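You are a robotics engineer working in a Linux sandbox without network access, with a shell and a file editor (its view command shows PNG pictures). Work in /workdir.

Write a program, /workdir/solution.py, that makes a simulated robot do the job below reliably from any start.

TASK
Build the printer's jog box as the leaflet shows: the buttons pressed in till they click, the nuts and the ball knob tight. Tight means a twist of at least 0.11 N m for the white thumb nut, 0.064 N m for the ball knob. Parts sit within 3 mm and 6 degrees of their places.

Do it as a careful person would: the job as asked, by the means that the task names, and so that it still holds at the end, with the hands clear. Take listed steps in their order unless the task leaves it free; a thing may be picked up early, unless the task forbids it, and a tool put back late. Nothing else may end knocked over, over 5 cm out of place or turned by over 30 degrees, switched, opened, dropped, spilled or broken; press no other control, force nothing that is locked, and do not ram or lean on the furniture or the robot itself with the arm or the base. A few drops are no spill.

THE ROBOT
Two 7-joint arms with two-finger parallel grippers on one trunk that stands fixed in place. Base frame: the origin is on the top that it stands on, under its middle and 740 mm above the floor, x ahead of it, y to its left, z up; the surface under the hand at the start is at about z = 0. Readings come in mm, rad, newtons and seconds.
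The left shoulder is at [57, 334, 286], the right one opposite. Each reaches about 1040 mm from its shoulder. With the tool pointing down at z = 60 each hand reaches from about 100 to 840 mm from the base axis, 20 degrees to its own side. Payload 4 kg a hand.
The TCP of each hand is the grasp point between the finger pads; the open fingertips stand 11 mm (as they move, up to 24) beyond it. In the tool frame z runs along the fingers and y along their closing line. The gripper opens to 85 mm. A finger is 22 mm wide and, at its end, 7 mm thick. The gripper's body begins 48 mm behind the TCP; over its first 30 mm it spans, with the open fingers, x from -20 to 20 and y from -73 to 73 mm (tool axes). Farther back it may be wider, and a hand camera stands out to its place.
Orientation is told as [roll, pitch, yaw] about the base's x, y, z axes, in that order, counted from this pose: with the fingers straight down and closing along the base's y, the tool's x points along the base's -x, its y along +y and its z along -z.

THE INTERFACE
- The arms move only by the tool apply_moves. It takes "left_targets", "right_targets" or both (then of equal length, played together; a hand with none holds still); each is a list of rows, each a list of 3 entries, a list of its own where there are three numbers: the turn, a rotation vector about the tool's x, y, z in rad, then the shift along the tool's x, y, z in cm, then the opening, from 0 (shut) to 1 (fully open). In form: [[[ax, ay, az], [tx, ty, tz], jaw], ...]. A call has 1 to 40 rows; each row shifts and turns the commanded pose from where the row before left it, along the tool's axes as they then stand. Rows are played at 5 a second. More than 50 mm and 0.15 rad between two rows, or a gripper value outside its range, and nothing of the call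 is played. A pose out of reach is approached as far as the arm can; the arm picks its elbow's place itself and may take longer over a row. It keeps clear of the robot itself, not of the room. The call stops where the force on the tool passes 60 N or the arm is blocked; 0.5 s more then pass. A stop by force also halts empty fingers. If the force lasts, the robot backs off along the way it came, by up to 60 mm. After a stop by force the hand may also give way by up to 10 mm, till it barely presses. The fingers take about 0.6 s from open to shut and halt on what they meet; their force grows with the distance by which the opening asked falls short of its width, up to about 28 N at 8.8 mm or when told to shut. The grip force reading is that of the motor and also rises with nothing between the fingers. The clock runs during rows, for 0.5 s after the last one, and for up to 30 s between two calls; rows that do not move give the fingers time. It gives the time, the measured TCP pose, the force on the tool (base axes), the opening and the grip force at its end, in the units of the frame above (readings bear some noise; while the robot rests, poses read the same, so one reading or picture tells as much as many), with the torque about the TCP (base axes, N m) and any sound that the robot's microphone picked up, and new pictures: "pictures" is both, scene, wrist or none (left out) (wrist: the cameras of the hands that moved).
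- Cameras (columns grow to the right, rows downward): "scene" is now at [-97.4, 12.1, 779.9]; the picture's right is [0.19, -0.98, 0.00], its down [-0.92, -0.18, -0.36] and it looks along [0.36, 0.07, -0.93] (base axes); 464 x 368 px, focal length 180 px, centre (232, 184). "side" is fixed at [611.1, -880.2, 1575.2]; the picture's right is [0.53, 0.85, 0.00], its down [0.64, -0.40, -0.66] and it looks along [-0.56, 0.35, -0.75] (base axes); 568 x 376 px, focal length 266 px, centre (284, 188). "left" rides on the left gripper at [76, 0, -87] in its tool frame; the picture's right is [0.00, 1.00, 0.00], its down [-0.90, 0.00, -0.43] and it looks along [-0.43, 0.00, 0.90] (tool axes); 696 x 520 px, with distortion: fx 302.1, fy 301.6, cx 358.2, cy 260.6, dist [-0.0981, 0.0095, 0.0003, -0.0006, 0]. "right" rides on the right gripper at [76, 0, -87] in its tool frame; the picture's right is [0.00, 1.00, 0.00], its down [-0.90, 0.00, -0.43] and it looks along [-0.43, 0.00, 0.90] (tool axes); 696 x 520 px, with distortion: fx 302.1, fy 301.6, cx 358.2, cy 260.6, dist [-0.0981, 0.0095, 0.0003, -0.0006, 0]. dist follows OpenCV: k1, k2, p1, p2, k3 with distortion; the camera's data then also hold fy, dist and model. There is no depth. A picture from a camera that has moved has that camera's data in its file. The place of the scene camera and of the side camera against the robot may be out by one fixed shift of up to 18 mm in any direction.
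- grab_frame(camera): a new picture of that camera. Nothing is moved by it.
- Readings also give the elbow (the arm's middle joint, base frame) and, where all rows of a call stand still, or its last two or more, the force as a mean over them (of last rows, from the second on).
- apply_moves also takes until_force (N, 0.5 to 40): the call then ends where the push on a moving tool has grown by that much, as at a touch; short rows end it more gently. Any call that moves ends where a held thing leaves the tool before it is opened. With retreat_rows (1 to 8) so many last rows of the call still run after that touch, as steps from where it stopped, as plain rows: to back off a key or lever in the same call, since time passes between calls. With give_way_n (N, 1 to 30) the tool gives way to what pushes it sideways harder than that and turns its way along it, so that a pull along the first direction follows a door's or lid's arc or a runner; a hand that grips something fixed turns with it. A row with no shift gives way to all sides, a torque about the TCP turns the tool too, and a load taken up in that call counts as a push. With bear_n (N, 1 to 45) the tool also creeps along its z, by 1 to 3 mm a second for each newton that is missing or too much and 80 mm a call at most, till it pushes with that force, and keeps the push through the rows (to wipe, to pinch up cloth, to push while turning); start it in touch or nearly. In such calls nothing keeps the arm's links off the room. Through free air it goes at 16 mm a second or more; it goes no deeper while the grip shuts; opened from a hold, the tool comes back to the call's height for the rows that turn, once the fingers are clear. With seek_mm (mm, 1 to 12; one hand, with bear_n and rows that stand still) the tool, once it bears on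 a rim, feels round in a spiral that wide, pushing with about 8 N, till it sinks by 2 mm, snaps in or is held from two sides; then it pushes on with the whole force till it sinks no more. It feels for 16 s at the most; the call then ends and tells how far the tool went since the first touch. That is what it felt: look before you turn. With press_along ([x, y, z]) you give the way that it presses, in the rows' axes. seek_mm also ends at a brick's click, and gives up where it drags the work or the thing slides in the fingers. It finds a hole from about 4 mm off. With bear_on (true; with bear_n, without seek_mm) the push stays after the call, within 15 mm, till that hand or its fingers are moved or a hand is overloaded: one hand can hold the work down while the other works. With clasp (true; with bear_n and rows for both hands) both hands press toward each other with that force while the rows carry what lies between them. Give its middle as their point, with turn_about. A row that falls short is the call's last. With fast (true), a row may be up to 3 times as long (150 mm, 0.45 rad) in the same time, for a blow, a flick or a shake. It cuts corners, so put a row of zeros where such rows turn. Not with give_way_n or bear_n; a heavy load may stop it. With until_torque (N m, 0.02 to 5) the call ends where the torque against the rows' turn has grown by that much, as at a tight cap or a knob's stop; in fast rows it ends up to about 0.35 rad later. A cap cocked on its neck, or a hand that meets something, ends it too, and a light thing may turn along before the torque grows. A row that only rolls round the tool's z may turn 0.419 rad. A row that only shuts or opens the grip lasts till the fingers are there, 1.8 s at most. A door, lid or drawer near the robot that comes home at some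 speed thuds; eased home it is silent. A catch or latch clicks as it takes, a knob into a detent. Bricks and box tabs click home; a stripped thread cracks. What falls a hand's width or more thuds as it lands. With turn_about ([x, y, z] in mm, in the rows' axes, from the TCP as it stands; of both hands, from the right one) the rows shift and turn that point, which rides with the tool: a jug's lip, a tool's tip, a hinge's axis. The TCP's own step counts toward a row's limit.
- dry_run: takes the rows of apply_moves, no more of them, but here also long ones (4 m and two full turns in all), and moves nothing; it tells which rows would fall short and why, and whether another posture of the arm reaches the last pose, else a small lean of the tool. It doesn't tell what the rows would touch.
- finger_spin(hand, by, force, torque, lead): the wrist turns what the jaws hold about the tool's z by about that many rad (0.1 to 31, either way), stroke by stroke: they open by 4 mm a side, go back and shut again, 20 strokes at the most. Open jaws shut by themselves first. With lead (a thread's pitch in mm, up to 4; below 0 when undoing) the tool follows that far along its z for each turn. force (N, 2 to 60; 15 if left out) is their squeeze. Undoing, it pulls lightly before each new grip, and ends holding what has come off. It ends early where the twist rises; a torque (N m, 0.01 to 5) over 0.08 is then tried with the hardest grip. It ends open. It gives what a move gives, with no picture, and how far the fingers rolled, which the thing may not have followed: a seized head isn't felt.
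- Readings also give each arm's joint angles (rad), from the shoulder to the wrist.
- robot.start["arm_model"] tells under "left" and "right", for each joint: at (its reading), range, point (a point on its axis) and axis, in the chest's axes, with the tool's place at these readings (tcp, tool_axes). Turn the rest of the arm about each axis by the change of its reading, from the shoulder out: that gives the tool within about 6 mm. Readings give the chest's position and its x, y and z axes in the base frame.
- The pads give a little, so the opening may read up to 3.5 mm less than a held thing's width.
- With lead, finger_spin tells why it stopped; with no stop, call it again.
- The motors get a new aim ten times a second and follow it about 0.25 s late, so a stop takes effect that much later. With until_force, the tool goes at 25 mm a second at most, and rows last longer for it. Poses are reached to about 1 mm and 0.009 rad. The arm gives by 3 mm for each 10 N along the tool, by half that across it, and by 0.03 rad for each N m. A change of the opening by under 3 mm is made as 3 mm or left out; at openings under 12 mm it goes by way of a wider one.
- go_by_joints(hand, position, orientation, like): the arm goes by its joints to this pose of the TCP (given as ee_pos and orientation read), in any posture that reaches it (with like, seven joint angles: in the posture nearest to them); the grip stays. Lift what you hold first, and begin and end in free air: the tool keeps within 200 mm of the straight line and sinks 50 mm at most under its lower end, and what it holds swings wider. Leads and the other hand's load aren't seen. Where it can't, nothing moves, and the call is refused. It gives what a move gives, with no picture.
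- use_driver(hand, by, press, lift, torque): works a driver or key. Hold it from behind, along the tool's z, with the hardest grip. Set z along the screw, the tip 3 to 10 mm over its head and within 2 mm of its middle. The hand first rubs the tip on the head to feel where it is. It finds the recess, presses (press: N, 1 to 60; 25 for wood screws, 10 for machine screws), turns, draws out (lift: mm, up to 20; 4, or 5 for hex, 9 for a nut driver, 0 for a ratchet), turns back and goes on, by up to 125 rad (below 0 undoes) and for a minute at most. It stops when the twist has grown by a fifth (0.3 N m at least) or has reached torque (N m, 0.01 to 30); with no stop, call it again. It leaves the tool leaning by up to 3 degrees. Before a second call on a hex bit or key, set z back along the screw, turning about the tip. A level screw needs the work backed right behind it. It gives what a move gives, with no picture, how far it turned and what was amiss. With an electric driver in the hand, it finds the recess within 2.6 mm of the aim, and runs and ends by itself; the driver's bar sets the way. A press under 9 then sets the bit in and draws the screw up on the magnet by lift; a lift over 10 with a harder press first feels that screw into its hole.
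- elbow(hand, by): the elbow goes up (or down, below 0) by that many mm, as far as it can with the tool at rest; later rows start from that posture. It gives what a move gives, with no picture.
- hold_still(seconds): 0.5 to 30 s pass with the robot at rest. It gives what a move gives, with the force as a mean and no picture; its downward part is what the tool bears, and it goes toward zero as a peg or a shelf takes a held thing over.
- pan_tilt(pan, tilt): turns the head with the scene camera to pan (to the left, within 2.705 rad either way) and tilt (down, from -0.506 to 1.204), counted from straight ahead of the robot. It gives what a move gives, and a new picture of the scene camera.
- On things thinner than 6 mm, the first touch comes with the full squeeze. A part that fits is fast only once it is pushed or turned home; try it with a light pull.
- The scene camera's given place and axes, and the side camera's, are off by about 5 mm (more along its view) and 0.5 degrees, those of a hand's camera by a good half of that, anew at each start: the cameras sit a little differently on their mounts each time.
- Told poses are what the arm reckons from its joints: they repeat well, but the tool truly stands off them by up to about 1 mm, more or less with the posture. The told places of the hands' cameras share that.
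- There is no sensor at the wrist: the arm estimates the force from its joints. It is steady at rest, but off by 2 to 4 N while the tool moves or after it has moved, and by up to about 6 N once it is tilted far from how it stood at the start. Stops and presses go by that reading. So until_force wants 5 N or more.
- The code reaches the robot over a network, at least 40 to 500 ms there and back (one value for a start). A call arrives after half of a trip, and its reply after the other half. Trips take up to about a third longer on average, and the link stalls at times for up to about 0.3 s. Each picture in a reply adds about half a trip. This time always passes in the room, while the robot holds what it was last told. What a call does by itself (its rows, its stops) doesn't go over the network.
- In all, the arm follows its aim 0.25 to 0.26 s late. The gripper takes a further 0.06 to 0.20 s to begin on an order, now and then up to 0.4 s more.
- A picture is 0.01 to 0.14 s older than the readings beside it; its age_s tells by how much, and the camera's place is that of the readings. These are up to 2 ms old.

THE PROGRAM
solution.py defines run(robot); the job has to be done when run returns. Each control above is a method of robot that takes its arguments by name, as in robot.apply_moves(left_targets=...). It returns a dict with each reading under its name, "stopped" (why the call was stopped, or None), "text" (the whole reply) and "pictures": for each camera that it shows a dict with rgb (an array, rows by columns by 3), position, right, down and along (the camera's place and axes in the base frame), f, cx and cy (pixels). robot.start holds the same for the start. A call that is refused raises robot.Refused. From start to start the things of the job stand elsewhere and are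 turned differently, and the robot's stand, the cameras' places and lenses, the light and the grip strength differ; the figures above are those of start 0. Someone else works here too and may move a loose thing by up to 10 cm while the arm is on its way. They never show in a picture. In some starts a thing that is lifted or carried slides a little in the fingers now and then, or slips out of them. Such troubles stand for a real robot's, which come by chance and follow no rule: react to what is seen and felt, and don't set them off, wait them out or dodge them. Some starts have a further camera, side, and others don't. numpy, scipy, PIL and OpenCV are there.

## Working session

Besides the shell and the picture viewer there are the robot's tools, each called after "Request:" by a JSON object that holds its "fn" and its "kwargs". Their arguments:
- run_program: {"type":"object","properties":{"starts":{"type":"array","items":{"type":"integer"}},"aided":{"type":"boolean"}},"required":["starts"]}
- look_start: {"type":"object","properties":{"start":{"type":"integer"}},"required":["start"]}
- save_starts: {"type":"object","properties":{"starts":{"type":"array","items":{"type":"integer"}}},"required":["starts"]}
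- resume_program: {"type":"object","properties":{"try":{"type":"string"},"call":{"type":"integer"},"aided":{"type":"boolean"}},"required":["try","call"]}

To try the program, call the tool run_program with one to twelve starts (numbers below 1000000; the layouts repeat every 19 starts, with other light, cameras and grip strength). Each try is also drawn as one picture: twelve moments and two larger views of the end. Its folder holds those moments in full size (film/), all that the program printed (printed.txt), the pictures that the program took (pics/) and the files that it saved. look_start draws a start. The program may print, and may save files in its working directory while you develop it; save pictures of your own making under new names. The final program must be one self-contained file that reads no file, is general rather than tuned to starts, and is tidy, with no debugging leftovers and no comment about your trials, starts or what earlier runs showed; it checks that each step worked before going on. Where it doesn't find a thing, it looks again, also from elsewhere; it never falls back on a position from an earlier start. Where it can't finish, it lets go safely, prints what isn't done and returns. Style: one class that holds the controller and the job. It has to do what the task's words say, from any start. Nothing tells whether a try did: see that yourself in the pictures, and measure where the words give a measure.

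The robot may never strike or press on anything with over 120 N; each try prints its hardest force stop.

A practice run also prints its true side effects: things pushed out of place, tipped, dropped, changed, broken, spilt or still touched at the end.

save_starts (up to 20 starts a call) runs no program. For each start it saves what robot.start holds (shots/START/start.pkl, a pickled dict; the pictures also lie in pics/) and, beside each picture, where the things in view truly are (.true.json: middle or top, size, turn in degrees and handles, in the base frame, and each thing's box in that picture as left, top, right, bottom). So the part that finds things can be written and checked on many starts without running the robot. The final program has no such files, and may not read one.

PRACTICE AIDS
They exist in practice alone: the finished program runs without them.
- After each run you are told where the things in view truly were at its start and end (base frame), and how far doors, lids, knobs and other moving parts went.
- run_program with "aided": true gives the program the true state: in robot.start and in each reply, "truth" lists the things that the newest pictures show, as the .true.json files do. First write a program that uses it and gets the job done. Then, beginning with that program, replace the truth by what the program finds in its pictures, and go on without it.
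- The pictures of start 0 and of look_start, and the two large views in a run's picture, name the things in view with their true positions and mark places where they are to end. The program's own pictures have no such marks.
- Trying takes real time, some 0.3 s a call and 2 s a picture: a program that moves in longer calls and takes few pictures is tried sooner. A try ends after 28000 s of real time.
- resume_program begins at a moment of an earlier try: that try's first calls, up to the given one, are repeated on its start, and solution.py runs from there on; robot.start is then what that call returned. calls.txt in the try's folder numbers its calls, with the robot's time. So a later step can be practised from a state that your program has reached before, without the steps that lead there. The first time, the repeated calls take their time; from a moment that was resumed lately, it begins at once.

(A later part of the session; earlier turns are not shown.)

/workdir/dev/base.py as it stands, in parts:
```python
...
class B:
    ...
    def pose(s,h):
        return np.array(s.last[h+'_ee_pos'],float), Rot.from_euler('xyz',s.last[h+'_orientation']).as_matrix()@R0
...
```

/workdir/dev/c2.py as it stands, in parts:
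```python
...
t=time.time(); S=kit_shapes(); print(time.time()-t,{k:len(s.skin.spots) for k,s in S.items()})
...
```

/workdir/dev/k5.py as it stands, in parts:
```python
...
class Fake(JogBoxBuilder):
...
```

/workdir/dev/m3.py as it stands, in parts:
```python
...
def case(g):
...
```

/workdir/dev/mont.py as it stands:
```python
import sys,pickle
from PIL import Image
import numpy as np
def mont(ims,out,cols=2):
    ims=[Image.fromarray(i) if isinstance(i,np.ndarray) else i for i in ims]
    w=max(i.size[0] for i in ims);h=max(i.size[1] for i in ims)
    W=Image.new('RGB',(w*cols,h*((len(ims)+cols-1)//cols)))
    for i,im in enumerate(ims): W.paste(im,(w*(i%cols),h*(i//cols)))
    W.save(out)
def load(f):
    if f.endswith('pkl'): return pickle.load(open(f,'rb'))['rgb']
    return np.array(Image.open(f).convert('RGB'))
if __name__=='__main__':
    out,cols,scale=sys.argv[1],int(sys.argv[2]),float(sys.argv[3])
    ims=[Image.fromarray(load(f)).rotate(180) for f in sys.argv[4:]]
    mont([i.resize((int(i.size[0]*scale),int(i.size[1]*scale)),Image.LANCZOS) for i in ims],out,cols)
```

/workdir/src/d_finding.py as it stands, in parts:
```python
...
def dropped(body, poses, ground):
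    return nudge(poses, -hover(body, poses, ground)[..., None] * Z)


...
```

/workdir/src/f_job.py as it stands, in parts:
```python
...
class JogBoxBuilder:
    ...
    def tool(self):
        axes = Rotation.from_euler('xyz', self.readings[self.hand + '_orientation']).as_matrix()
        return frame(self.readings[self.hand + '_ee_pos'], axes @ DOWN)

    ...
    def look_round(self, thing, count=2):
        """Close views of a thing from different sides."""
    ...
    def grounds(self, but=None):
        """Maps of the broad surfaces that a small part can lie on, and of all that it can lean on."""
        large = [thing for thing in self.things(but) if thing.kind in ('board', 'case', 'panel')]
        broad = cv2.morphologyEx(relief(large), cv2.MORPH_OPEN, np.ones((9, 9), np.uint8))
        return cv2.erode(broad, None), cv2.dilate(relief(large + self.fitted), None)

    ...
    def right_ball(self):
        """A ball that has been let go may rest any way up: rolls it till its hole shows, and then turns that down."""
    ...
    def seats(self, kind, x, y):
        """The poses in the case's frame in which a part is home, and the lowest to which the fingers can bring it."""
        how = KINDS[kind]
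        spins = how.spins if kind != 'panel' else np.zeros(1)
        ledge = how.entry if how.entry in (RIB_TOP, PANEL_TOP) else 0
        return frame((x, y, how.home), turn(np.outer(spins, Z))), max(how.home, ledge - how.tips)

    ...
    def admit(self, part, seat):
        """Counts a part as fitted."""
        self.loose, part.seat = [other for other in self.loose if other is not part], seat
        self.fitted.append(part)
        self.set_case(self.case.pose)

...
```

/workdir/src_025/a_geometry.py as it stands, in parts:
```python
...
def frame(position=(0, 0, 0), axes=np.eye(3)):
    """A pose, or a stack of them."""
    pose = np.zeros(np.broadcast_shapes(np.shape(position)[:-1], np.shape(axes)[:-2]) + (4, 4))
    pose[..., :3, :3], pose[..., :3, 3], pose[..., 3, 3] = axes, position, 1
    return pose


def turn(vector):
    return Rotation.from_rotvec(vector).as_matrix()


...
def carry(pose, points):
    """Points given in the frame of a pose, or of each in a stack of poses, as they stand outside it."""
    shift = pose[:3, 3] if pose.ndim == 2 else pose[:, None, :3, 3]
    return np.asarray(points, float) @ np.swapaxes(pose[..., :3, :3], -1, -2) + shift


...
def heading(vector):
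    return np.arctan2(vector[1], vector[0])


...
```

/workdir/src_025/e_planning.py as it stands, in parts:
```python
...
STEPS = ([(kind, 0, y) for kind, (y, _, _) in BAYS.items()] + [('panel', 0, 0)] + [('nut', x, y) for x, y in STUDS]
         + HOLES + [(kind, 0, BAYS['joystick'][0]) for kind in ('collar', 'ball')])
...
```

```bash
cd /workdir/dev; cat > f12.py <<'E'
import sys; sys.argv=sys.argv[:1]
from k5 import *
import vis
FAC=np.radians([0,48,75,105,138,168])
def one(seed):
    rng=np.random.default_rng(seed); J=Fake(seed%19,rng)
    for k,x,y in STEPS[:-1]:
        P=[t for t in J.loose if t.kind==k]
        if P: J.admit(P[0],J.seats(k,x,y)[0][0])
    ball=[t for t in J.loose if t.kind=='ball'][0]; J.loose=[ball]; J.close_views=[]; g=J.grounds()
    spot=np.r_[J.case.pose[:2,3]+rng.uniform(-1,1,2)*[200,350],0]
    true=Record(z=turn(rng.uniform(0,7)*Z)@turn(rng.choice(FAC)*Y)@Z)
    ball.pose=dropped(ball.body,frame(spot),g[1]); t0=np.degrees(np.arccos(true.z[2]))
    def locate(kind):
        c=carry(ball.pose,14.5*Z); ball.pose=dropped(ball.body,frame(c,turn(rng.uniform(0,7)*Z)),cv2.dilate(g[0],None)) if c[2]<40 else frame(c-14.5*Z); J.look_round(ball); return ball
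    J.locate=locate
    vis.find_hole=lambda c,V: -true.z if true.z[2]<0.1 else None
    gr,rl=J.grasp,J.release
    def grasp(p,f,grip): true.local=(p.pose@grip)[:3,:3].T@true.z; gr(p,f,grip)
    def release():
        z=J.tool()[:3,:3]@true.local; a=FAC[abs(FAC-np.arccos(np.clip(z[2],-1,1))).argmin()]; true.z=turn(heading(z)*Z)@turn(a*Y)@Z; J.log.append('->%d'%round(np.degrees(a))); rl()
    J.grasp,J.release=grasp,release
    try: J.right_ball()
    except RuntimeError as e: J.log.append('FAIL %s'%e)
    return '%d at %s tilt %.0f end %.0f: %s'%(seed,(spot-J.case.pose[:3,3])[:2].round(),t0,np.degrees(np.arccos(true.z[2])),' '.join(J.log))
for o in Pool(2).imap(one,range(24)): print(o,flush=True)
E
timeout 400 python f12.py
```

```text
0 at [ 143. -326.] tilt 168 end 0: r38/w33 put(442,-220)29 ->105 l45/w33 put(292,-186)45 ->0
1 at [-68. 202.] tilt 0 end 0: l20/w33 put(340,341)19 ->0 r20/w33 put(352,349)60 ->75 r20/w33 put(352,349)60 ->48 r20/w33 put(352,349)60 ->48 r20/w33 put(352,349)60 ->75 r20/w33 put(352,349)60 ->0 FAIL the ball does not stay upright
2 at [ 68. -54.] tilt 168 end 0: r58/w33 put(418,-118)9 ->105 l45/w33 put(406,-192)59 ->0
3 at [ 35. 166.] tilt 138 end 0: l17/w33 put(393,234)19 ->105 l45/w33 put(405,241)60 ->0
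4 at [116. 339.] tilt 138 end 0: l10/w33 put(352,271)41 ->105 r45/w33 put(340,263)59 ->0
5 at [-26. 332.] tilt 138 end 0: l27/w33 put(327,206)9 ->105 l45/w33 put(450,191)59 ->0
6 at [192. 229.] tilt 0 end 0: r59/w33 put(398,254)40 ->105 l45/w33 put(427,241)59 ->0
7 at [-22.   3.] tilt 105 end 0: l45/w33 put(378,-192)59 ->0
8 at [ -97. -221.] tilt 168 end 0: r18/w33 put(420,-276)49 ->105 r35/w33 put(426,-267)55 ->0
9 at [-174. -346.] tilt 48 end 138: r39/w33 put(318,-242)39 ->48 l39/w33 put(330,-249)61 ->138 FAIL there is no way for the arm
10 at [183. 228.] tilt 138 end 0: l37/w33 put(462,349)0 ->105 r45/w33 put(406,342)59 ->0
11 at [ -90. -253.] tilt 48 end 0: l39/w33 put(352,-271)61 ->138 r18/w33 put(340,-278)19 ->105 l45/w33 put(292,-198)45 ->0
12 at [-97. -58.] tilt 168 end 0: r18/w33 put(442,-210)49 ->105 l45/w33 put(292,-198)45 ->0
13 at [-25. 222.] tilt 168 end 0: r18/w33 put(347,351)49 ->105 l45/w33 put(339,363)59 ->0
14 at [ 94. -71.] tilt 0 end 0: r9/w33 put(428,-76)9 ->0 r39/w33 put(420,-63)60 ->105 r45/w33 put(450,-208)59 ->0
15 at [190. 197.] tilt 0 end 75: l20/w33 put(462,-90)60 ->75 l59/w33 put(462,-90)40 ->48 l59/w33 put(462,-90)40 ->48 l59/w33 put(462,-90)40 ->75 l59/w33 put(462,-90)40 ->48 l59/w33 put(462,-90)40 ->75 FAIL the ball does not stay upright
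16 at [ 121. -221.] tilt 105 end 0: r45/w33 put(400,-147)59 ->0
17 at [-194. -172.] tilt nan end 75: l20/w33 put(330,-249)60 ->75 FAIL there is no way for the arm
18 at [ 94. 285.] tilt 138 end 0: l27/w33 put(365,284)9 ->105 l45/w33 put(399,291)59 ->0
19 at [-36.  79.] tilt 138 end nan: l28/w33 put(339,356)9 ->105 r45/w33 put(336,340)45 ->0
20 at [ -79. -299.] tilt 105 end 0: r45/w33 put(340,-75)59 ->0
21 at [-116.  248.] tilt 138 end 0: l21/w33 put(332,304)24 ->105 r45/w33 put(365,-147)45 ->0
22 at [ -68. -198.] tilt 75 end 0: l39/w33 put(352,-249)60 ->138 r18/w33 put(340,-256)19 ->105 l45/w33 put(321,-240)45 ->0
23 at [ -18. -139.] tilt 0 end 0: r0/w33 put(318,-198)0 ->0 l39/w33 put(352,-249)60 ->105 l45/w33 put(405,-242)59 ->0/workdir/dev/f12.py:13: RuntimeWarning: invalid value encountered in arccos
  ball.pose=dropped(ball.body,frame(spot),g[1]); t0=np.degrees(np.arccos(true.z[2]))
/workdir/dev/f12.py:25: RuntimeWarning: invalid value encountered in arccos
  return '%d at %s tilt %.0f end %.0f: %s'%(seed,(spot-J.case.pose[:3,3])[:2].round(),t0,np.degrees(np.arccos(true.z[2])),' '.join(J.log))
```

```bash
cd /workdir; wc -l src/*.py; ls dev
```

```text
  200 src/a_geometry.py
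  139 src/b_parts.py
  229 src/c_fitting.py
  204 src/d_finding.py
  262 src/e_planning.py
  843 src/f_job.py
 1877 total
base.py
build.py
c1.py
c2.py
c3.py
c4.py
d1.py
d2.py
d3.py
d4.py
e1.py
e2.py
e3.py
e4.py
e5.py
e6.py
ed.py
f1.py
f10.py
f11.py
f12.py
f2.py
f3.py
f4.py
f5.py
f6.py
f7.py
f8.py
f9.py
fin.py
final_024.py
g1.py
g2.py
g3.py
g4.py
g5.py
g6.py
g7.py
g8.py
h1.py
h2.py
h3.py
h4.py
h5.py
h6.py
hook.py
k1.py
k10.py
k11.py
k12.py
k13.py
k14.py
k2.py
k3.py
k4.py
k5.py
k6.py
k7.py
k8.py
k9.py
lg.sh
m1.py
m2.py
m3.py
m4.py
mont.py
replay.py
sm.sh
v0.py
vis.py
x1.py
```

```bash
cd /workdir; cat src/f_job.py
```

```text
# ---------------------------------------------------------------- the job

# Where the left hand looks at the table from: x, y, yaw, pitch. The right hand mirrors it.
STATIONS = ([(440, 210, 0.5, 0), (260, 170, 1.57, -0.1), (300, 280, 3.1, -0.1), (340, 370, 4.4, -0.2)],
            [(300, 520, 4.6, 0), (450, 400, 2.0, 0), (450, 120, 1.2, 0), (330, 20, 3.1, -0.1), (200, 100, 3.3, -0.2)])
# Where a part that catches is tried next: along the pads, along the closing line, and turned.
PECKS = [(0, 0, 0), (0.7, 0, 0), (-0.7, 0, 0), (0, 0.7, 0), (0, -0.7, 0), (1.2, 0.3, 0.012), (-1.2, -0.3, -0.012),
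         (0.4, -0.4, -0.02), (-0.4, 0.4, 0.02)]
SETBACKS = (RuntimeError, ValueError, IndexError)


class JogBoxBuilder:
    """Drives one arm at a time, keeps track of what stands where, and goes through the leaflet's steps.

    A thing is a record of kind, body and pose. A held part also has a grip, the tool's pose in its
    frame, and a fitted one a seat, its pose in the case's frame. Setbacks are raised as RuntimeError.
    """

    def __init__(self, robot):
        self.robot, self.readings = robot, robot.start
        self.shapes = kit_shapes()
        self.hand, self.held = 'right', None
        self.opening = dict.fromkeys(SIDES, OPEN)
        self.mounts, self.gains = dict.fromkeys(SIDES, np.zeros(6)), {}
        self.board = self.leaflet = self.case = None
        self.loose, self.fitted, self.blanks, self.mishaps = [], [], [], []
        self.close_views, self.searches, self.lifted = [], 0, False

    # ------------------------------------------------------------ readings and plain moves

    def tool(self):
        axes = Rotation.from_euler('xyz', self.readings[self.hand + '_orientation']).as_matrix()
        return frame(self.readings[self.hand + '_ee_pos'], axes @ DOWN)

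    def width(self):
        return self.readings[self.hand + '_grip_width']

    def call(self, control, **arguments):
        try:
            return getattr(self.robot, control)(**arguments)
        except self.robot.Refused as refusal:
            raise RuntimeError(f'{control} was refused: {refusal}') from refusal

    def targets(self, poses):
        steps = invert(np.array([self.tool()] + poses[:-1])) @ poses
        return [[turn_between(frame(), step).tolist(), (step[:3, 3] / 10).tolist(), self.opening[self.hand] / OPEN]
                for step in steps]

    def play(self, poses, **options):
        """Plays a row for each pose. Only a call with options is meant to be stopped; any other then backs out."""
        start, rows = self.tool(), self.targets(poses)
        give = 0.4 * norm(self.readings[self.hand + '_ft_force'])
        for first in range(0, len(rows), 40):
            self.readings = self.call('apply_moves', **{self.hand + '_targets': rows[first:first + 40]}, **options)
            if self.held and (self.width() < self.held.width - 6 or 'left the tool' in self.readings['text']):
                self.held.pose = dropped(self.held.body, self.held_pose(), self.grounds()[0])
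                self.held = None
                raise RuntimeError('the part slipped out of the fingers')
            if self.readings['stopped']:
                break
        reason = self.readings['stopped']
        if not options and (reason or norm((self.tool() - poses[-1])[:3, 3]) > 12 + give):
            self.mishaps.append(self.tool())
            if reason:
                way = [start] + poses[:resemblance(np.array(poses), self.tool()).argmax()]
                self.play(paced([self.tool()] + way[:-8:-1], 20), until_force=30)
            raise RuntimeError(reason or 'the arm fell short')

    def move(self, goal, stride=20, **options):
        self.play(paced([self.tool(), goal], stride, eased=not options), **options)

    def back_off(self, distance):
        self.move(self.tool() @ frame(-distance * Z))

    def settle(self, goal, points=np.zeros((1, 3))):
        """Corrects the tool till these points of its frame stand where the goal has them."""
        self.move(goal)
        for _ in range(4):
            tool = self.tool()
            miss = carry(goal, points) - carry(tool, points)
            if norm(miss * [1, 1, 0.4]).max() < 0.35:
                break
            spin = turn_between(tool, goal) * (len(points) > 1)
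            self.play([nudge(tool, 0.7 * miss.mean(0), 0.7 * spin, points.mean(0))])

    def lower(self, depth, force=6, stride=1.2):
        """Goes straight down till it meets something; gives how far it got."""
        start = self.tool()
        self.move(nudge(start, -depth * Z), stride, until_force=force)
        return (start - self.tool())[2, 3]

    def set_opening(self, opening):
        self.opening[self.hand] = min(opening, OPEN)
        self.play([self.tool()])

    # ------------------------------------------------------------ getting about

    def things(self, but=None):
        clutter = self.board and self.thing('clutter', frame(self.board.pose[:3, 3]))
        everything = [self.board, self.leaflet, self.case, clutter] + self.loose + self.fitted
        return [thing for thing in everything if thing and thing is not but and thing is not self.held]

    def held_pose(self):
        return self.tool() @ invert(self.held.grip)

    def strain(self, hand, tools):
        """Cost of each of these poses for an arm; its wrist must stay off the wall behind the leaflet."""
        limit = self.leaflet.pose[0, 3] + 140 if self.leaflet else np.inf
        return np.where(tools[:, 0, 3] - (WRIST + 50) * tools[:, 0, 2] < limit, posture(hand, tools)[1], np.inf)

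    def effort(self, hand, tools):
        """Cost of taking a hand to each of these poses; it is higher near where something went wrong."""
        rolled = abs(posture(hand, tools)[0] - self.readings[hand + '_joint angles'][6])
        distance = norm(tools[:, :3, 3] - self.readings[hand + '_ee_pos'])
        shunned = sum(4 * resemblance(tools, mishap) for mishap in self.mishaps)
        journey = 0.35 * rolled + distance / 400 + (hand != self.hand)
        return self.strain(hand, tools) + shunned + journey + lean(tools) ** 2

    def use(self, hand):
        """Goes on with this hand. An arm that is in a mirrored posture is first brought back to its usual one."""
        if hand != self.hand:
            self.park()
            self.hand = hand
        joints = self.readings[hand + '_joint angles']
        if (abs(joints[0]) > 2.2 or min(joints[1], joints[5]) < -0.3) and self.travel(open_air(hand)):
            pose = {'position': self.readings[hand + '_ee_pos'], 'orientation': self.readings[hand + '_orientation']}
            with contextlib.suppress(*SETBACKS):
                self.readings = self.call('go_by_joints', hand=hand, like=USUAL_JOINTS, **pose)

    def park(self):
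        self.opening[self.hand] = OPEN
        self.travel_to_best(frame((330, 560 * SIDES[self.hand], 260), downward(YAWS)))

    def travel(self, goal, beyond=()):
        """Goes to a pose over all that is in the way; tells whether the arm can, and can go on beyond it."""
        start = self.tool()
        probes = hand_probes(self.width(), max(self.opening[self.hand], self.width()))
        if self.held:
            probes = np.r_[probes, carry(invert(self.held.grip), self.held.body.skin.spots)]
        heights, detour = widened(relief(self.things()), 20, columns=()), [drawn_out(start), drawn_out(goal)]
        for stops, floor, slope in (([], 45, 0), (detour, 45, 0), (detour, 25, 1)):
            across = sweep(self.hand, [start, *stops, goal], self.readings[self.hand + '_joint angles'][6])
            lift = 15 - gaps(across, probes, np.maximum(heights, floor))[0]
            needed = np.where(lift > 0, across[:, 2, 3] + lift, 0)
            levels = (needed - slope * norm(across[:, None, :2, 3] - across[:, :2, 3])).max(1)
            across[:, 2, 3] = np.maximum(across[:, 2, 3], levels)
            legs = [([start, across[0]], 20), (across, 30 if self.held else 42), ([across[-1], goal], 20)]
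            poses = sum((paced(path, stride) for path, stride in legs), [])
            if levels.max() < 400 and self.reaches(poses[::-(len(poses) // 36 + 1)][::-1] + list(beyond)):
                self.play(poses)
                return True
        return False

    def reaches(self, poses):
        return 'short' not in self.call('dry_run', **{self.hand + '_targets': self.targets(poses)})['text']

    def travel_to_best(self, goals, costs=0, beyond=None):
        """Goes to the cheapest of these poses that is in reach, if need be by way of open air; gives its index."""
        costs = costs + self.effort(self.hand, goals)
        for _ in range(2):
            for index in candidates(goals, costs, 10):
                if self.travel(goals[index], [] if beyond is None else [beyond[index]]):
                    return index
            self.move(self.tool() @ frame(-20 * Z), 5, until_force=20)
            self.travel(open_air(self.hand))
        raise RuntimeError('there is no way for the arm')

    # ------------------------------------------------------------ looking

    def look(self):
        picture = self.call('grab_frame', camera=self.hand)['pictures'][self.hand]
        view = make_view(picture, self.hand, self.tool(), self.width())
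        if self.hand in self.gains:
            adjust(view, self.mounts[self.hand], self.gains[self.hand])
        return view

    def unblocked(self, views, but=None):
        """The views with the other known things as blockers, and without the leaflet's drawings."""
        blockers = [(thing.body, thing.pose) for thing in self.things(but) if thing is not self.board]
        views = [changed(view, blockers=blockers, clear=view.clear.copy()) for view in views]
        for view in views:
            hide(view, self.leaflet.body.solids, self.leaflet.pose, 0)
            if self.board and not any(part.kind == 'panel' for part in self.loose):
                hide(view, self.board.body.solids[1:], self.board.pose, 1)
            if self.held:
                hide(view, self.held.body.solids, view.tool @ invert(self.held.grip), 4)
            if self.case:
                beside = changed(view, clear=np.ones_like(view.clear))
                hide(beside, self.case.body.solids, self.case.pose, 0)
                view.on_case = beside.clear == 0
        return views

    def look_round(self, thing, count=2):
        """Close views of a thing from different sides."""
        place = carry(thing.pose, thing.body.middle)
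        tools = sightings(place, 160 + thing.body.radius)
        eyes = carry(tools, [EYE])[:, 0]
        rays = place + np.linspace(0.2, 1, 20)[:, None] * (eyes - place)[:, None]
        hidden = (rays[..., 2] < widened(relief(self.things(but=thing)), 14)[cells(rays)]).any(1)
        tight = gaps(tools, hand_probes(OPEN), widened(relief(self.things()), 20))[0] < 15
        costs = np.where(tight, np.inf, norm(eyes - place) / 30 + 8 * hidden)
        if not self.held:
            far = {hand: norm(place - shoulder(hand)) / 150 for hand in SIDES}
            self.use(min(SIDES, key=lambda hand: (costs + self.effort(hand, tools)).min() + far[hand]))
            self.opening[self.hand] = OPEN
        views = []
        for _ in range(count):
            index = self.travel_to_best(tools, costs)
            views.append(self.look())
            costs = costs + 8 * np.maximum(1 - norm(unit(eyes - place) - unit(eyes[index] - place)), 0)
        return views

    def survey(self, stations):
        """Views of the whole table, from both hands."""
        views = []
        for hand in sorted(SIDES, key=lambda hand: hand != self.hand):
            self.use(hand)
            side, self.opening[hand] = SIDES[hand], OPEN
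            for x, y, yaw, pitch in stations:
                if self.travel(frame((x, side * y, 250), downward(side * yaw, pitch))):
                    views.append(self.look())
        return views

    def thing(self, kind, pose):
        return Record(kind=kind, body=self.shapes[kind], pose=pose)

    def find_level(self, kind, *search):
        return self.thing(kind, find_flat(self.shapes[kind], *search))

    def take_stock(self):
        """Finds everything, and the true mounts of the cameras."""
        self.use('left')
        views = self.survey(STATIONS[0])
        for hand in SIDES:
            self.gains[hand] = white_balance([view for view in views if view.hand == hand])
        for view in views:
            adjust(view, self.mounts[view.hand], self.gains[view.hand])
        self.leaflet = self.find_level('leaflet', views, 0, range(420, 620, 40), range(-300, 350, 50))
        self.find_case(views)
        panel = self.find_level('panel', views, REST_TOP, range(120, 600, 40), range(-400, 560, 40))
        self.loose = [panel]
        for hand in ('right', 'left'):
            self.calibrate(hand)
        for view in views:
            view.pose = view.told @ offset(self.mounts[view.hand])
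        bare = self.unblocked(views)
        for view, thing in itertools.product(bare, (self.case, panel)):
            hide(view, thing.body.solids, thing.pose, 2)
        x, y, _ = self.case.pose[:3, 3]
        self.board = self.find_level('board', bare, 0, x + np.arange(-80, 81, 40), y + np.arange(-80, 81, 40))
        self.list_parts(views)

    def landmark(self):
        """The body that shows where the case stands, and its pose in the case's frame."""
        panels = [(part.body, part.seat) for part in self.fitted if part.kind == 'panel']
        return panels[0] if panels else (self.shapes['case'], frame())

    def find_case(self, views=None):
        """Searches the table for the case, in these views or in new ones."""
        body, seat = self.landmark()
        views = self.unblocked(views or self.look_round(self.case, 3), but=self.case)
        for view in views:
            view.blockers = [blocker for blocker in view.blockers if blocker[0] is self.leaflet.body]
        pose = find_flat(body, views, BOARD_TOP + seat[2, 3], range(180, 500, 40), range(-300, 320, 40))
        self.case = self.thing('case', pose)
        self.set_case(pose)

    def set_case(self, pose):
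        self.case.pose = frame((*pose[:2, 3], BOARD_TOP), turn(heading(pose[:3, 0]) * Z))
        for part in self.fitted:
            part.pose = self.case.pose @ part.seat

    def find_panel(self, views):
        """Searches the table for a panel that has been dropped or moved."""
        self.loose = [part for part in self.loose if part.kind != 'panel']
        xs, ys = range(120, 600, 60), range(-400, 600, 60)
        pose = find_fallen(self.shapes['panel'], self.unblocked(views), xs, ys, self.grounds())
        self.loose.append(self.thing('panel', pose))

    def calibrate(self, hand):
        """Turns the camera round over the case, and finds the mount for which all those views agree."""
        self.use(hand)
        place, views = self.case.pose[:3, 3], []
        rolls = np.array([-2.1, -0.7, 0.7, 2.1]) * (-1 if self.readings[hand + '_joint angles'][6] > 0 else 1)
< truncated lines 287-546 >
..., heights) + self.strain(hand, tools), 20)
                                    for tools in onward for hand in SIDES], 0)
        index = self.travel_to_best(nudge(tools, 14 * Z), costs, beyond=tools)
        self.lower(self.tool()[2, 3] - tools[index, 2, 3] + 4, stride=2)
        self.release()
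        self.back_off(45)

    def release(self):
        part, part.pose, self.held = self.held, self.held_pose(), None
        self.set_opening(self.width() + 8)

    def let_go(self):
        """After a setback: sets down what the hand holds, on the board or else right there, and draws the hand back."""
        with contextlib.suppress(*SETBACKS):
            if self.held:
                return self.put_down()
        with contextlib.suppress(*SETBACKS):
            if self.held:
                self.lower(self.tool()[2, 3], stride=4)
                self.release()
        with contextlib.suppress(*SETBACKS):
            if not self.held and not self.opening[self.hand]:
                self.set_opening(self.width() + 10)
            self.back_off(np.clip(130 - self.tool()[2, 3], 5, 40))

    # ------------------------------------------------------------ fitting

    def seats(self, kind, x, y):
        """The poses in the case's frame in which a part is home, and the lowest to which the fingers can bring it."""
        how = KINDS[kind]
        spins = how.spins if kind != 'panel' else np.zeros(1)
        ledge = how.entry if how.entry in (RIB_TOP, PANEL_TOP) else 0
        return frame((x, y, how.home), turn(np.outer(spins, Z))), max(how.home, ledge - how.tips)

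    def fetch(self, kind, x, y):
        """Gets a part of this kind into a hand, upright and held from above."""
        how, (seats, lowest) = KINDS[kind], self.seats(kind, x, y)
        if kind == 'ball' and self.lifted:
            self.right_ball()
        for _ in range(5):
            part = self.locate(kind)
            grips, rests = plain_grips(how), nudge(self.case.pose @ seats, (lowest + 2 - how.home) * Z)
            if (kind == 'panel' or tilt(part.pose) < 1e-3) and self.pick(part, how.pinches[0], grips, 0, rests):
                return part
            self.stand_up(part)
        raise RuntimeError('the part does not stay upright')

    def sight_part(self, view, reaches=(7, 5, 3, 2, 2)):
        """Finds how the held part sits in the fingers, in which it may have slid down."""
        part, how, level = self.held, KINDS[self.held.kind], view.tool @ frame(axes=DOWN)
        views, start = [changed(view, pose=invert(level) @ view.pose, blockers=[])], invert(level) @ self.held_pose()
        spread = [1.5, 0.5, 0.15, 0.004, 0.015, 0.025 * bool(how.length)]
        if part.kind == 'panel':
            spread = [1.5, 1.5, 2, 0.02, 0.02, 0.02]
        pose = refine(part.body, start, views, spread, reaches)
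        best, spread[2] = 1.2 * edge_support(part.body, pose, views), 1.5
        for slide in np.arange(5, min(how.band[1] - how.tips - 2, 14), 4):
            slid = refine(part.body, nudge(start, -slide * Z), views, spread, (7, 5, 3, 2, 2))
            support = edge_support(part.body, slid, views)
            if support > best and (start - slid)[2, 3] > 3:
                best, pose = support, slid
        if tilt(pose) < 0.04 and part.kind != 'panel':
            pose = nudge(pose, spin=swing(pose[:3, 2], Z))
        part.grip = invert(level @ pose) @ view.tool
        if tilt(pose) > 0.2:
            raise RuntimeError('the part has turned in the fingers')

    def sight_case(self, view, slack):
        """Finds the case, by its panel once that is on; gives its pose as this arm has it, or None if it is gone."""
        view.blockers = [(other.body, self.held_pose() if other is self.held else other.pose)
                         for other in self.fitted + self.loose]
        body, seat = self.landmark()
        guesses = [self.case.pose @ seat]
        if slack > 2:
            spread = [slack, slack, 0, 0, 0, slack / 100]
            guesses.append(climb(body, guesses * 6, self.unblocked([view]), spread, rounds=7, batch=96))
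        spread = [slack, slack, 1, 0.003, 0.003, slack / 150]
        poses = [refine(body, guess, [view], spread, (10, 7, 5, 3, 2, 2), 400) for guess in guesses]
        supports = [edge_support(body, pose, [view]) for pose in poses]
        if max(supports) < 0.25:
            return None
        case = poses[np.argmax(supports)] @ invert(seat)
        self.set_case(case)
        return nudge(self.case.pose, (case - self.case.pose)[2, 3] * Z)

    def sight_shaft(self, view, case):
        """Where the joystick's shaft stands in the case's frame; it has some play in its bay."""
        joystick = next(part for part in self.fitted if part.kind == 'joystick')
        return (invert(case) @ refine(joystick.body, case @ joystick.seat, [view], [0.7, 0.7, 0, 0, 0, 0]))[:2, 3]

    def approach(self, part, x, y):
        """Takes the held part high over its seat, looking at both on the way; gives the seat and the case's pose."""
        how = KINDS[part.kind]
        for _ in range(3):
            seats, lowest = self.seats(part.kind, x, y)
            tools = nudge(self.case.pose @ seats, (lowest + 2 - how.home) * Z) @ part.grip
            costs = crowding(tools, hand_probes(how.width + 8), relief(self.things()))
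            aside = 90 * self.case.pose[:3, 0] if part.kind == 'panel' else 35 * tools[:, :3, 0]
            seat = seats[self.travel_to_best(nudge(tools, (SHAFT_TOP + 12 - lowest) * Z - aside), costs, beyond=tools)]
            view = self.look()
            self.sight_part(view)
            case = self.sight_case(view, 5)
            if case is not None:
                if part.kind in ('collar', 'ball'):
                    seat[:2, 3] = self.sight_shaft(view, case)
                self.move(nudge(case @ seat, (SHAFT_TOP + 12 - how.home) * Z) @ part.grip)
                return seat, case
            self.find_case()
        raise RuntimeError('the case was not made out')

    def enter(self, part, seat, case):
        """Lowers the held part into its seat as far as the fingers can; where it catches, tries a little aside."""
        how, lowest = KINDS[part.kind], self.seats(part.kind, 0, 0)[1]
        feet = [(*stud, 0) for stud in STUDS] if part.kind == 'panel' else [(0, 0, 0)]

        def over(height, miss=np.zeros(6)):
            return nudge(case @ seat, self.tool()[:3, :3] @ miss[:3] + (height - how.home) * Z, miss[3:]) @ part.grip

        def height():
            return (invert(case) @ self.held_pose())[2, 3]

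        self.move(over(how.entry + 14), 10, until_force=10)
        for x, y, spin in PECKS:
            self.move(over(how.entry + 5), 4)
            view = self.look()
            self.sight_part(view, (7, 5, 3, 2, 2) if how.length else (3, 2, 2))
            case = case if part.kind == 'panel' else self.sight_case(view, 1)
            if case is None:
                return False
            goal = over(how.entry + 3, np.array([x, y, 0, 0, 0, spin * (part.kind in BAYS)]) * (not how.torque))
            self.settle(goal, carry(invert(part.grip), feet))
            end = how.entry - 2 if how.torque else lowest
            self.lower(height() + 3 - end, stride=max(1.2, (how.entry - lowest) / 8))
            aside = norm((self.held_pose() - case @ seat)[:2, 3])
            if how.torque and aside < 0.7 and abs(height() - how.entry + 1) < 2.5:
                return True
            if not how.torque and (x, y, spin) == PECKS[-1] and height() > how.entry - 2:
                self.play([self.tool()] * 2, bear_n=10, seek_mm=3)
            if not how.torque and height() < (how.entry + lowest) / 2:
                return True
            if part.kind != 'panel':
                part.grip = frame((height() - np.clip(height(), how.entry - 2, how.entry + 0.5)) * Z) @ part.grip
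        self.move(nudge(self.tool(), 10 * Z))
        return False

    def admit(self, part, seat):
        """Counts a part as fitted."""
        self.loose, part.seat = [other for other in self.loose if other is not part], seat
        self.fitted.append(part)
        self.set_case(self.case.pose)

    def go_over(self, part):
        """Takes the open hand over a fitted part and finds the case anew; gives the tool's pose for gripping it."""
        how = KINDS[part.kind]
        grips, self.opening[self.hand] = part.seat @ plain_grips(how), how.width + 10
        tools = nudge(self.case.pose @ grips, (self.seats(part.kind, 0, 0)[1] + 2 - how.home) * Z)
        costs = crowding(tools, hand_probes(how.width + 10), relief(self.things(but=part)))
        grip = grips[self.travel_to_best(nudge(tools, 40 * Z), costs)]
        case = self.sight_case(self.look(), 3)
        if case is None:
            self.find_case()
            raise RuntimeError('the case has been moved')
        return case @ grip

    def screw(self, part):
        """With the fingers round a nut or the ball: turns it till it is tight, and then a little further."""
        how = KINDS[part.kind]
        reach = how.tips + fingertip(how.width)
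        height = min(self.tool()[2, 3] - BOARD_TOP - reach, how.entry - 1)
        for _ in range(7):
            self.readings = self.call('finger_spin', hand=self.hand, by=31, force=15, torque=how.torque, lead=1)
            self.opening[self.hand] = self.width()
            height = max(height - abs(self.readings['fingers rolled']) / (2 * np.pi), how.home)
            if self.width() < how.width:
                raise RuntimeError('it has come off its thread')
            tight = 'torque asked for' in self.readings['text']
            if tight:
                self.set_opening(0)
                self.move(self.tool() @ frame(axes=turn(how.extra * Z)))
                self.set_opening(how.width + 8)
            case = self.sight_case(self.look(), 5)
            if tight:
                return
            if case is not None:
                axes = downward(heading(-self.tool()[:3, 0]))
                self.settle(frame(carry(case, (*part.seat[:2, 3], height + reach)), axes), np.array([20 * Z]))
        raise RuntimeError('it does not get tight')

    def press(self, part, force):
        """Presses on a fitted part with the fingertips; gives how far it stands proud, and whether it clicked."""
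        how = KINDS[part.kind]
        opening = 15 if part.kind == 'collar' else 0
        spot = carry(part.pose, (*how.at, how.top + fingertip(opening)))
        self.move(nudge(self.tool(), max(spot[2] + 14 - self.tool()[2, 3], 0) * Z))
        self.set_opening(opening)
        self.move(frame((*spot[:2], self.tool()[2, 3]), downward(heading(-self.tool()[:3, 0]))))
        self.lower(self.tool()[2, 3] - spot[2] + 3 + 0.4 * force, force, stride=2)
        proud, clicked = self.tool()[2, 3] - spot[2], 'heard' in self.readings['text']
        self.move(nudge(self.tool(), (20 + 0.4 * force) * Z))
        return proud, clicked

    def fasten(self, part):
        """Screws or presses a part home, and checks by touch that it is."""
        how = KINDS[part.kind]
        if how.torque:
            self.screw(part)
        for _ in range(2):
            proud, clicked = self.press(part, how.force)
            if abs(proud) < 2 and (clicked or how.force < 20):
                return
        if not -2 < proud < 0.8:
            raise RuntimeError(f'it stands {proud:.1f} mm off its seat')

    def mount(self, kind, x, y):
        """Fetches a part, brings it into its seat and fastens it."""
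        part = self.fetch(kind, x, y)
        for _ in range(2):
            seat, case = self.approach(part, x, y)
            if self.enter(part, seat, case):
                if not KINDS[kind].torque:
                    self.release()
                self.held = None
                self.admit(part, seat)
                return self.fasten(part)
        raise RuntimeError('the part does not go in')

    def salvage(self, kind, x, y):
        """A part that was last known at its seat may be in it after all: feels for it, and fastens it if so."""
        how, seat = KINDS[kind], self.seats(kind, x, y)[0][0]
        for part in self.loose:
            if part.kind == kind and norm((part.pose - self.case.pose @ seat)[:2, 3]) < 25 and not self.held:
                self.admit(part, seat)
                goal = self.go_over(part)
                proud, _ = self.press(part, 8)
                if not -2 < proud < (8 if how.torque else 3):
                    raise RuntimeError('it is not in its seat')
                if how.torque:
                    self.set_opening(how.width + 10)
                    self.close_at(nudge(goal, max(proud, 0) * Z), how.width)
                return self.fasten(part)

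    def do_step(self, kind, x, y):
        done, self.mishaps, self.searches, self.lifted = len(self.fitted), [], 0, False
        for attempt, way in itertools.product(range(7), (self.mount, self.salvage)):
            try:
                if attempt in (3, 5) and way == self.mount:
                    self.search(kind)
                way(kind, x, y)
            except SETBACKS as setback:
                print(f'{kind}: {setback}')
                self.loose, self.fitted = self.loose + self.fitted[done:], self.fitted[:done]
                self.let_go()
            if len(self.fitted) > done:
                return
        raise RuntimeError(f'the {kind} could not be fitted')

    def put_back(self, home):
        """Screwing makes the box wander: slides it back by the panel's tab."""
        panel, ends = next(part for part in self.fitted if part.kind == 'panel'), [(0, 100, 0), (0, -100, 0)]
        for _ in range(3):
            goal = self.go_over(panel)
            if not 2 < norm(carry(self.case.pose, ends) - carry(home, ends)).max() < 60:
                return
            self.close_at(goal, KINDS['panel'].width)
            self.move(home @ invert(self.case.pose) @ self.tool(), 2, until_force=20)
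            self.set_opening(self.width() + 10)
            self.set_case(home)
            self.back_off(45)

    def attempt(self, action, tries):
        for left in reversed(range(tries)):
            try:
                return action()
            except SETBACKS as setback:
                print(setback)
                if not left:
                    raise
                self.let_go()

    def build(self):
        try:
            self.attempt(self.take_stock, 3)
            home = self.case.pose
            for step in STEPS:
                self.do_step(*step)
            self.attempt(lambda: self.put_back(home), 3)
        except SETBACKS as setback:
            left = ', '.join(kind for kind, _, _ in STEPS[len(self.fitted):])
            print(f'Stopped, as {setback}. Not fitted: {left or "nothing"}')
            self.let_go()
        try:
            self.park()
        except SETBACKS as setback:
            print(f'The hand is not parked: {setback}')


def run(robot):
    JogBoxBuilder(robot).build()
```

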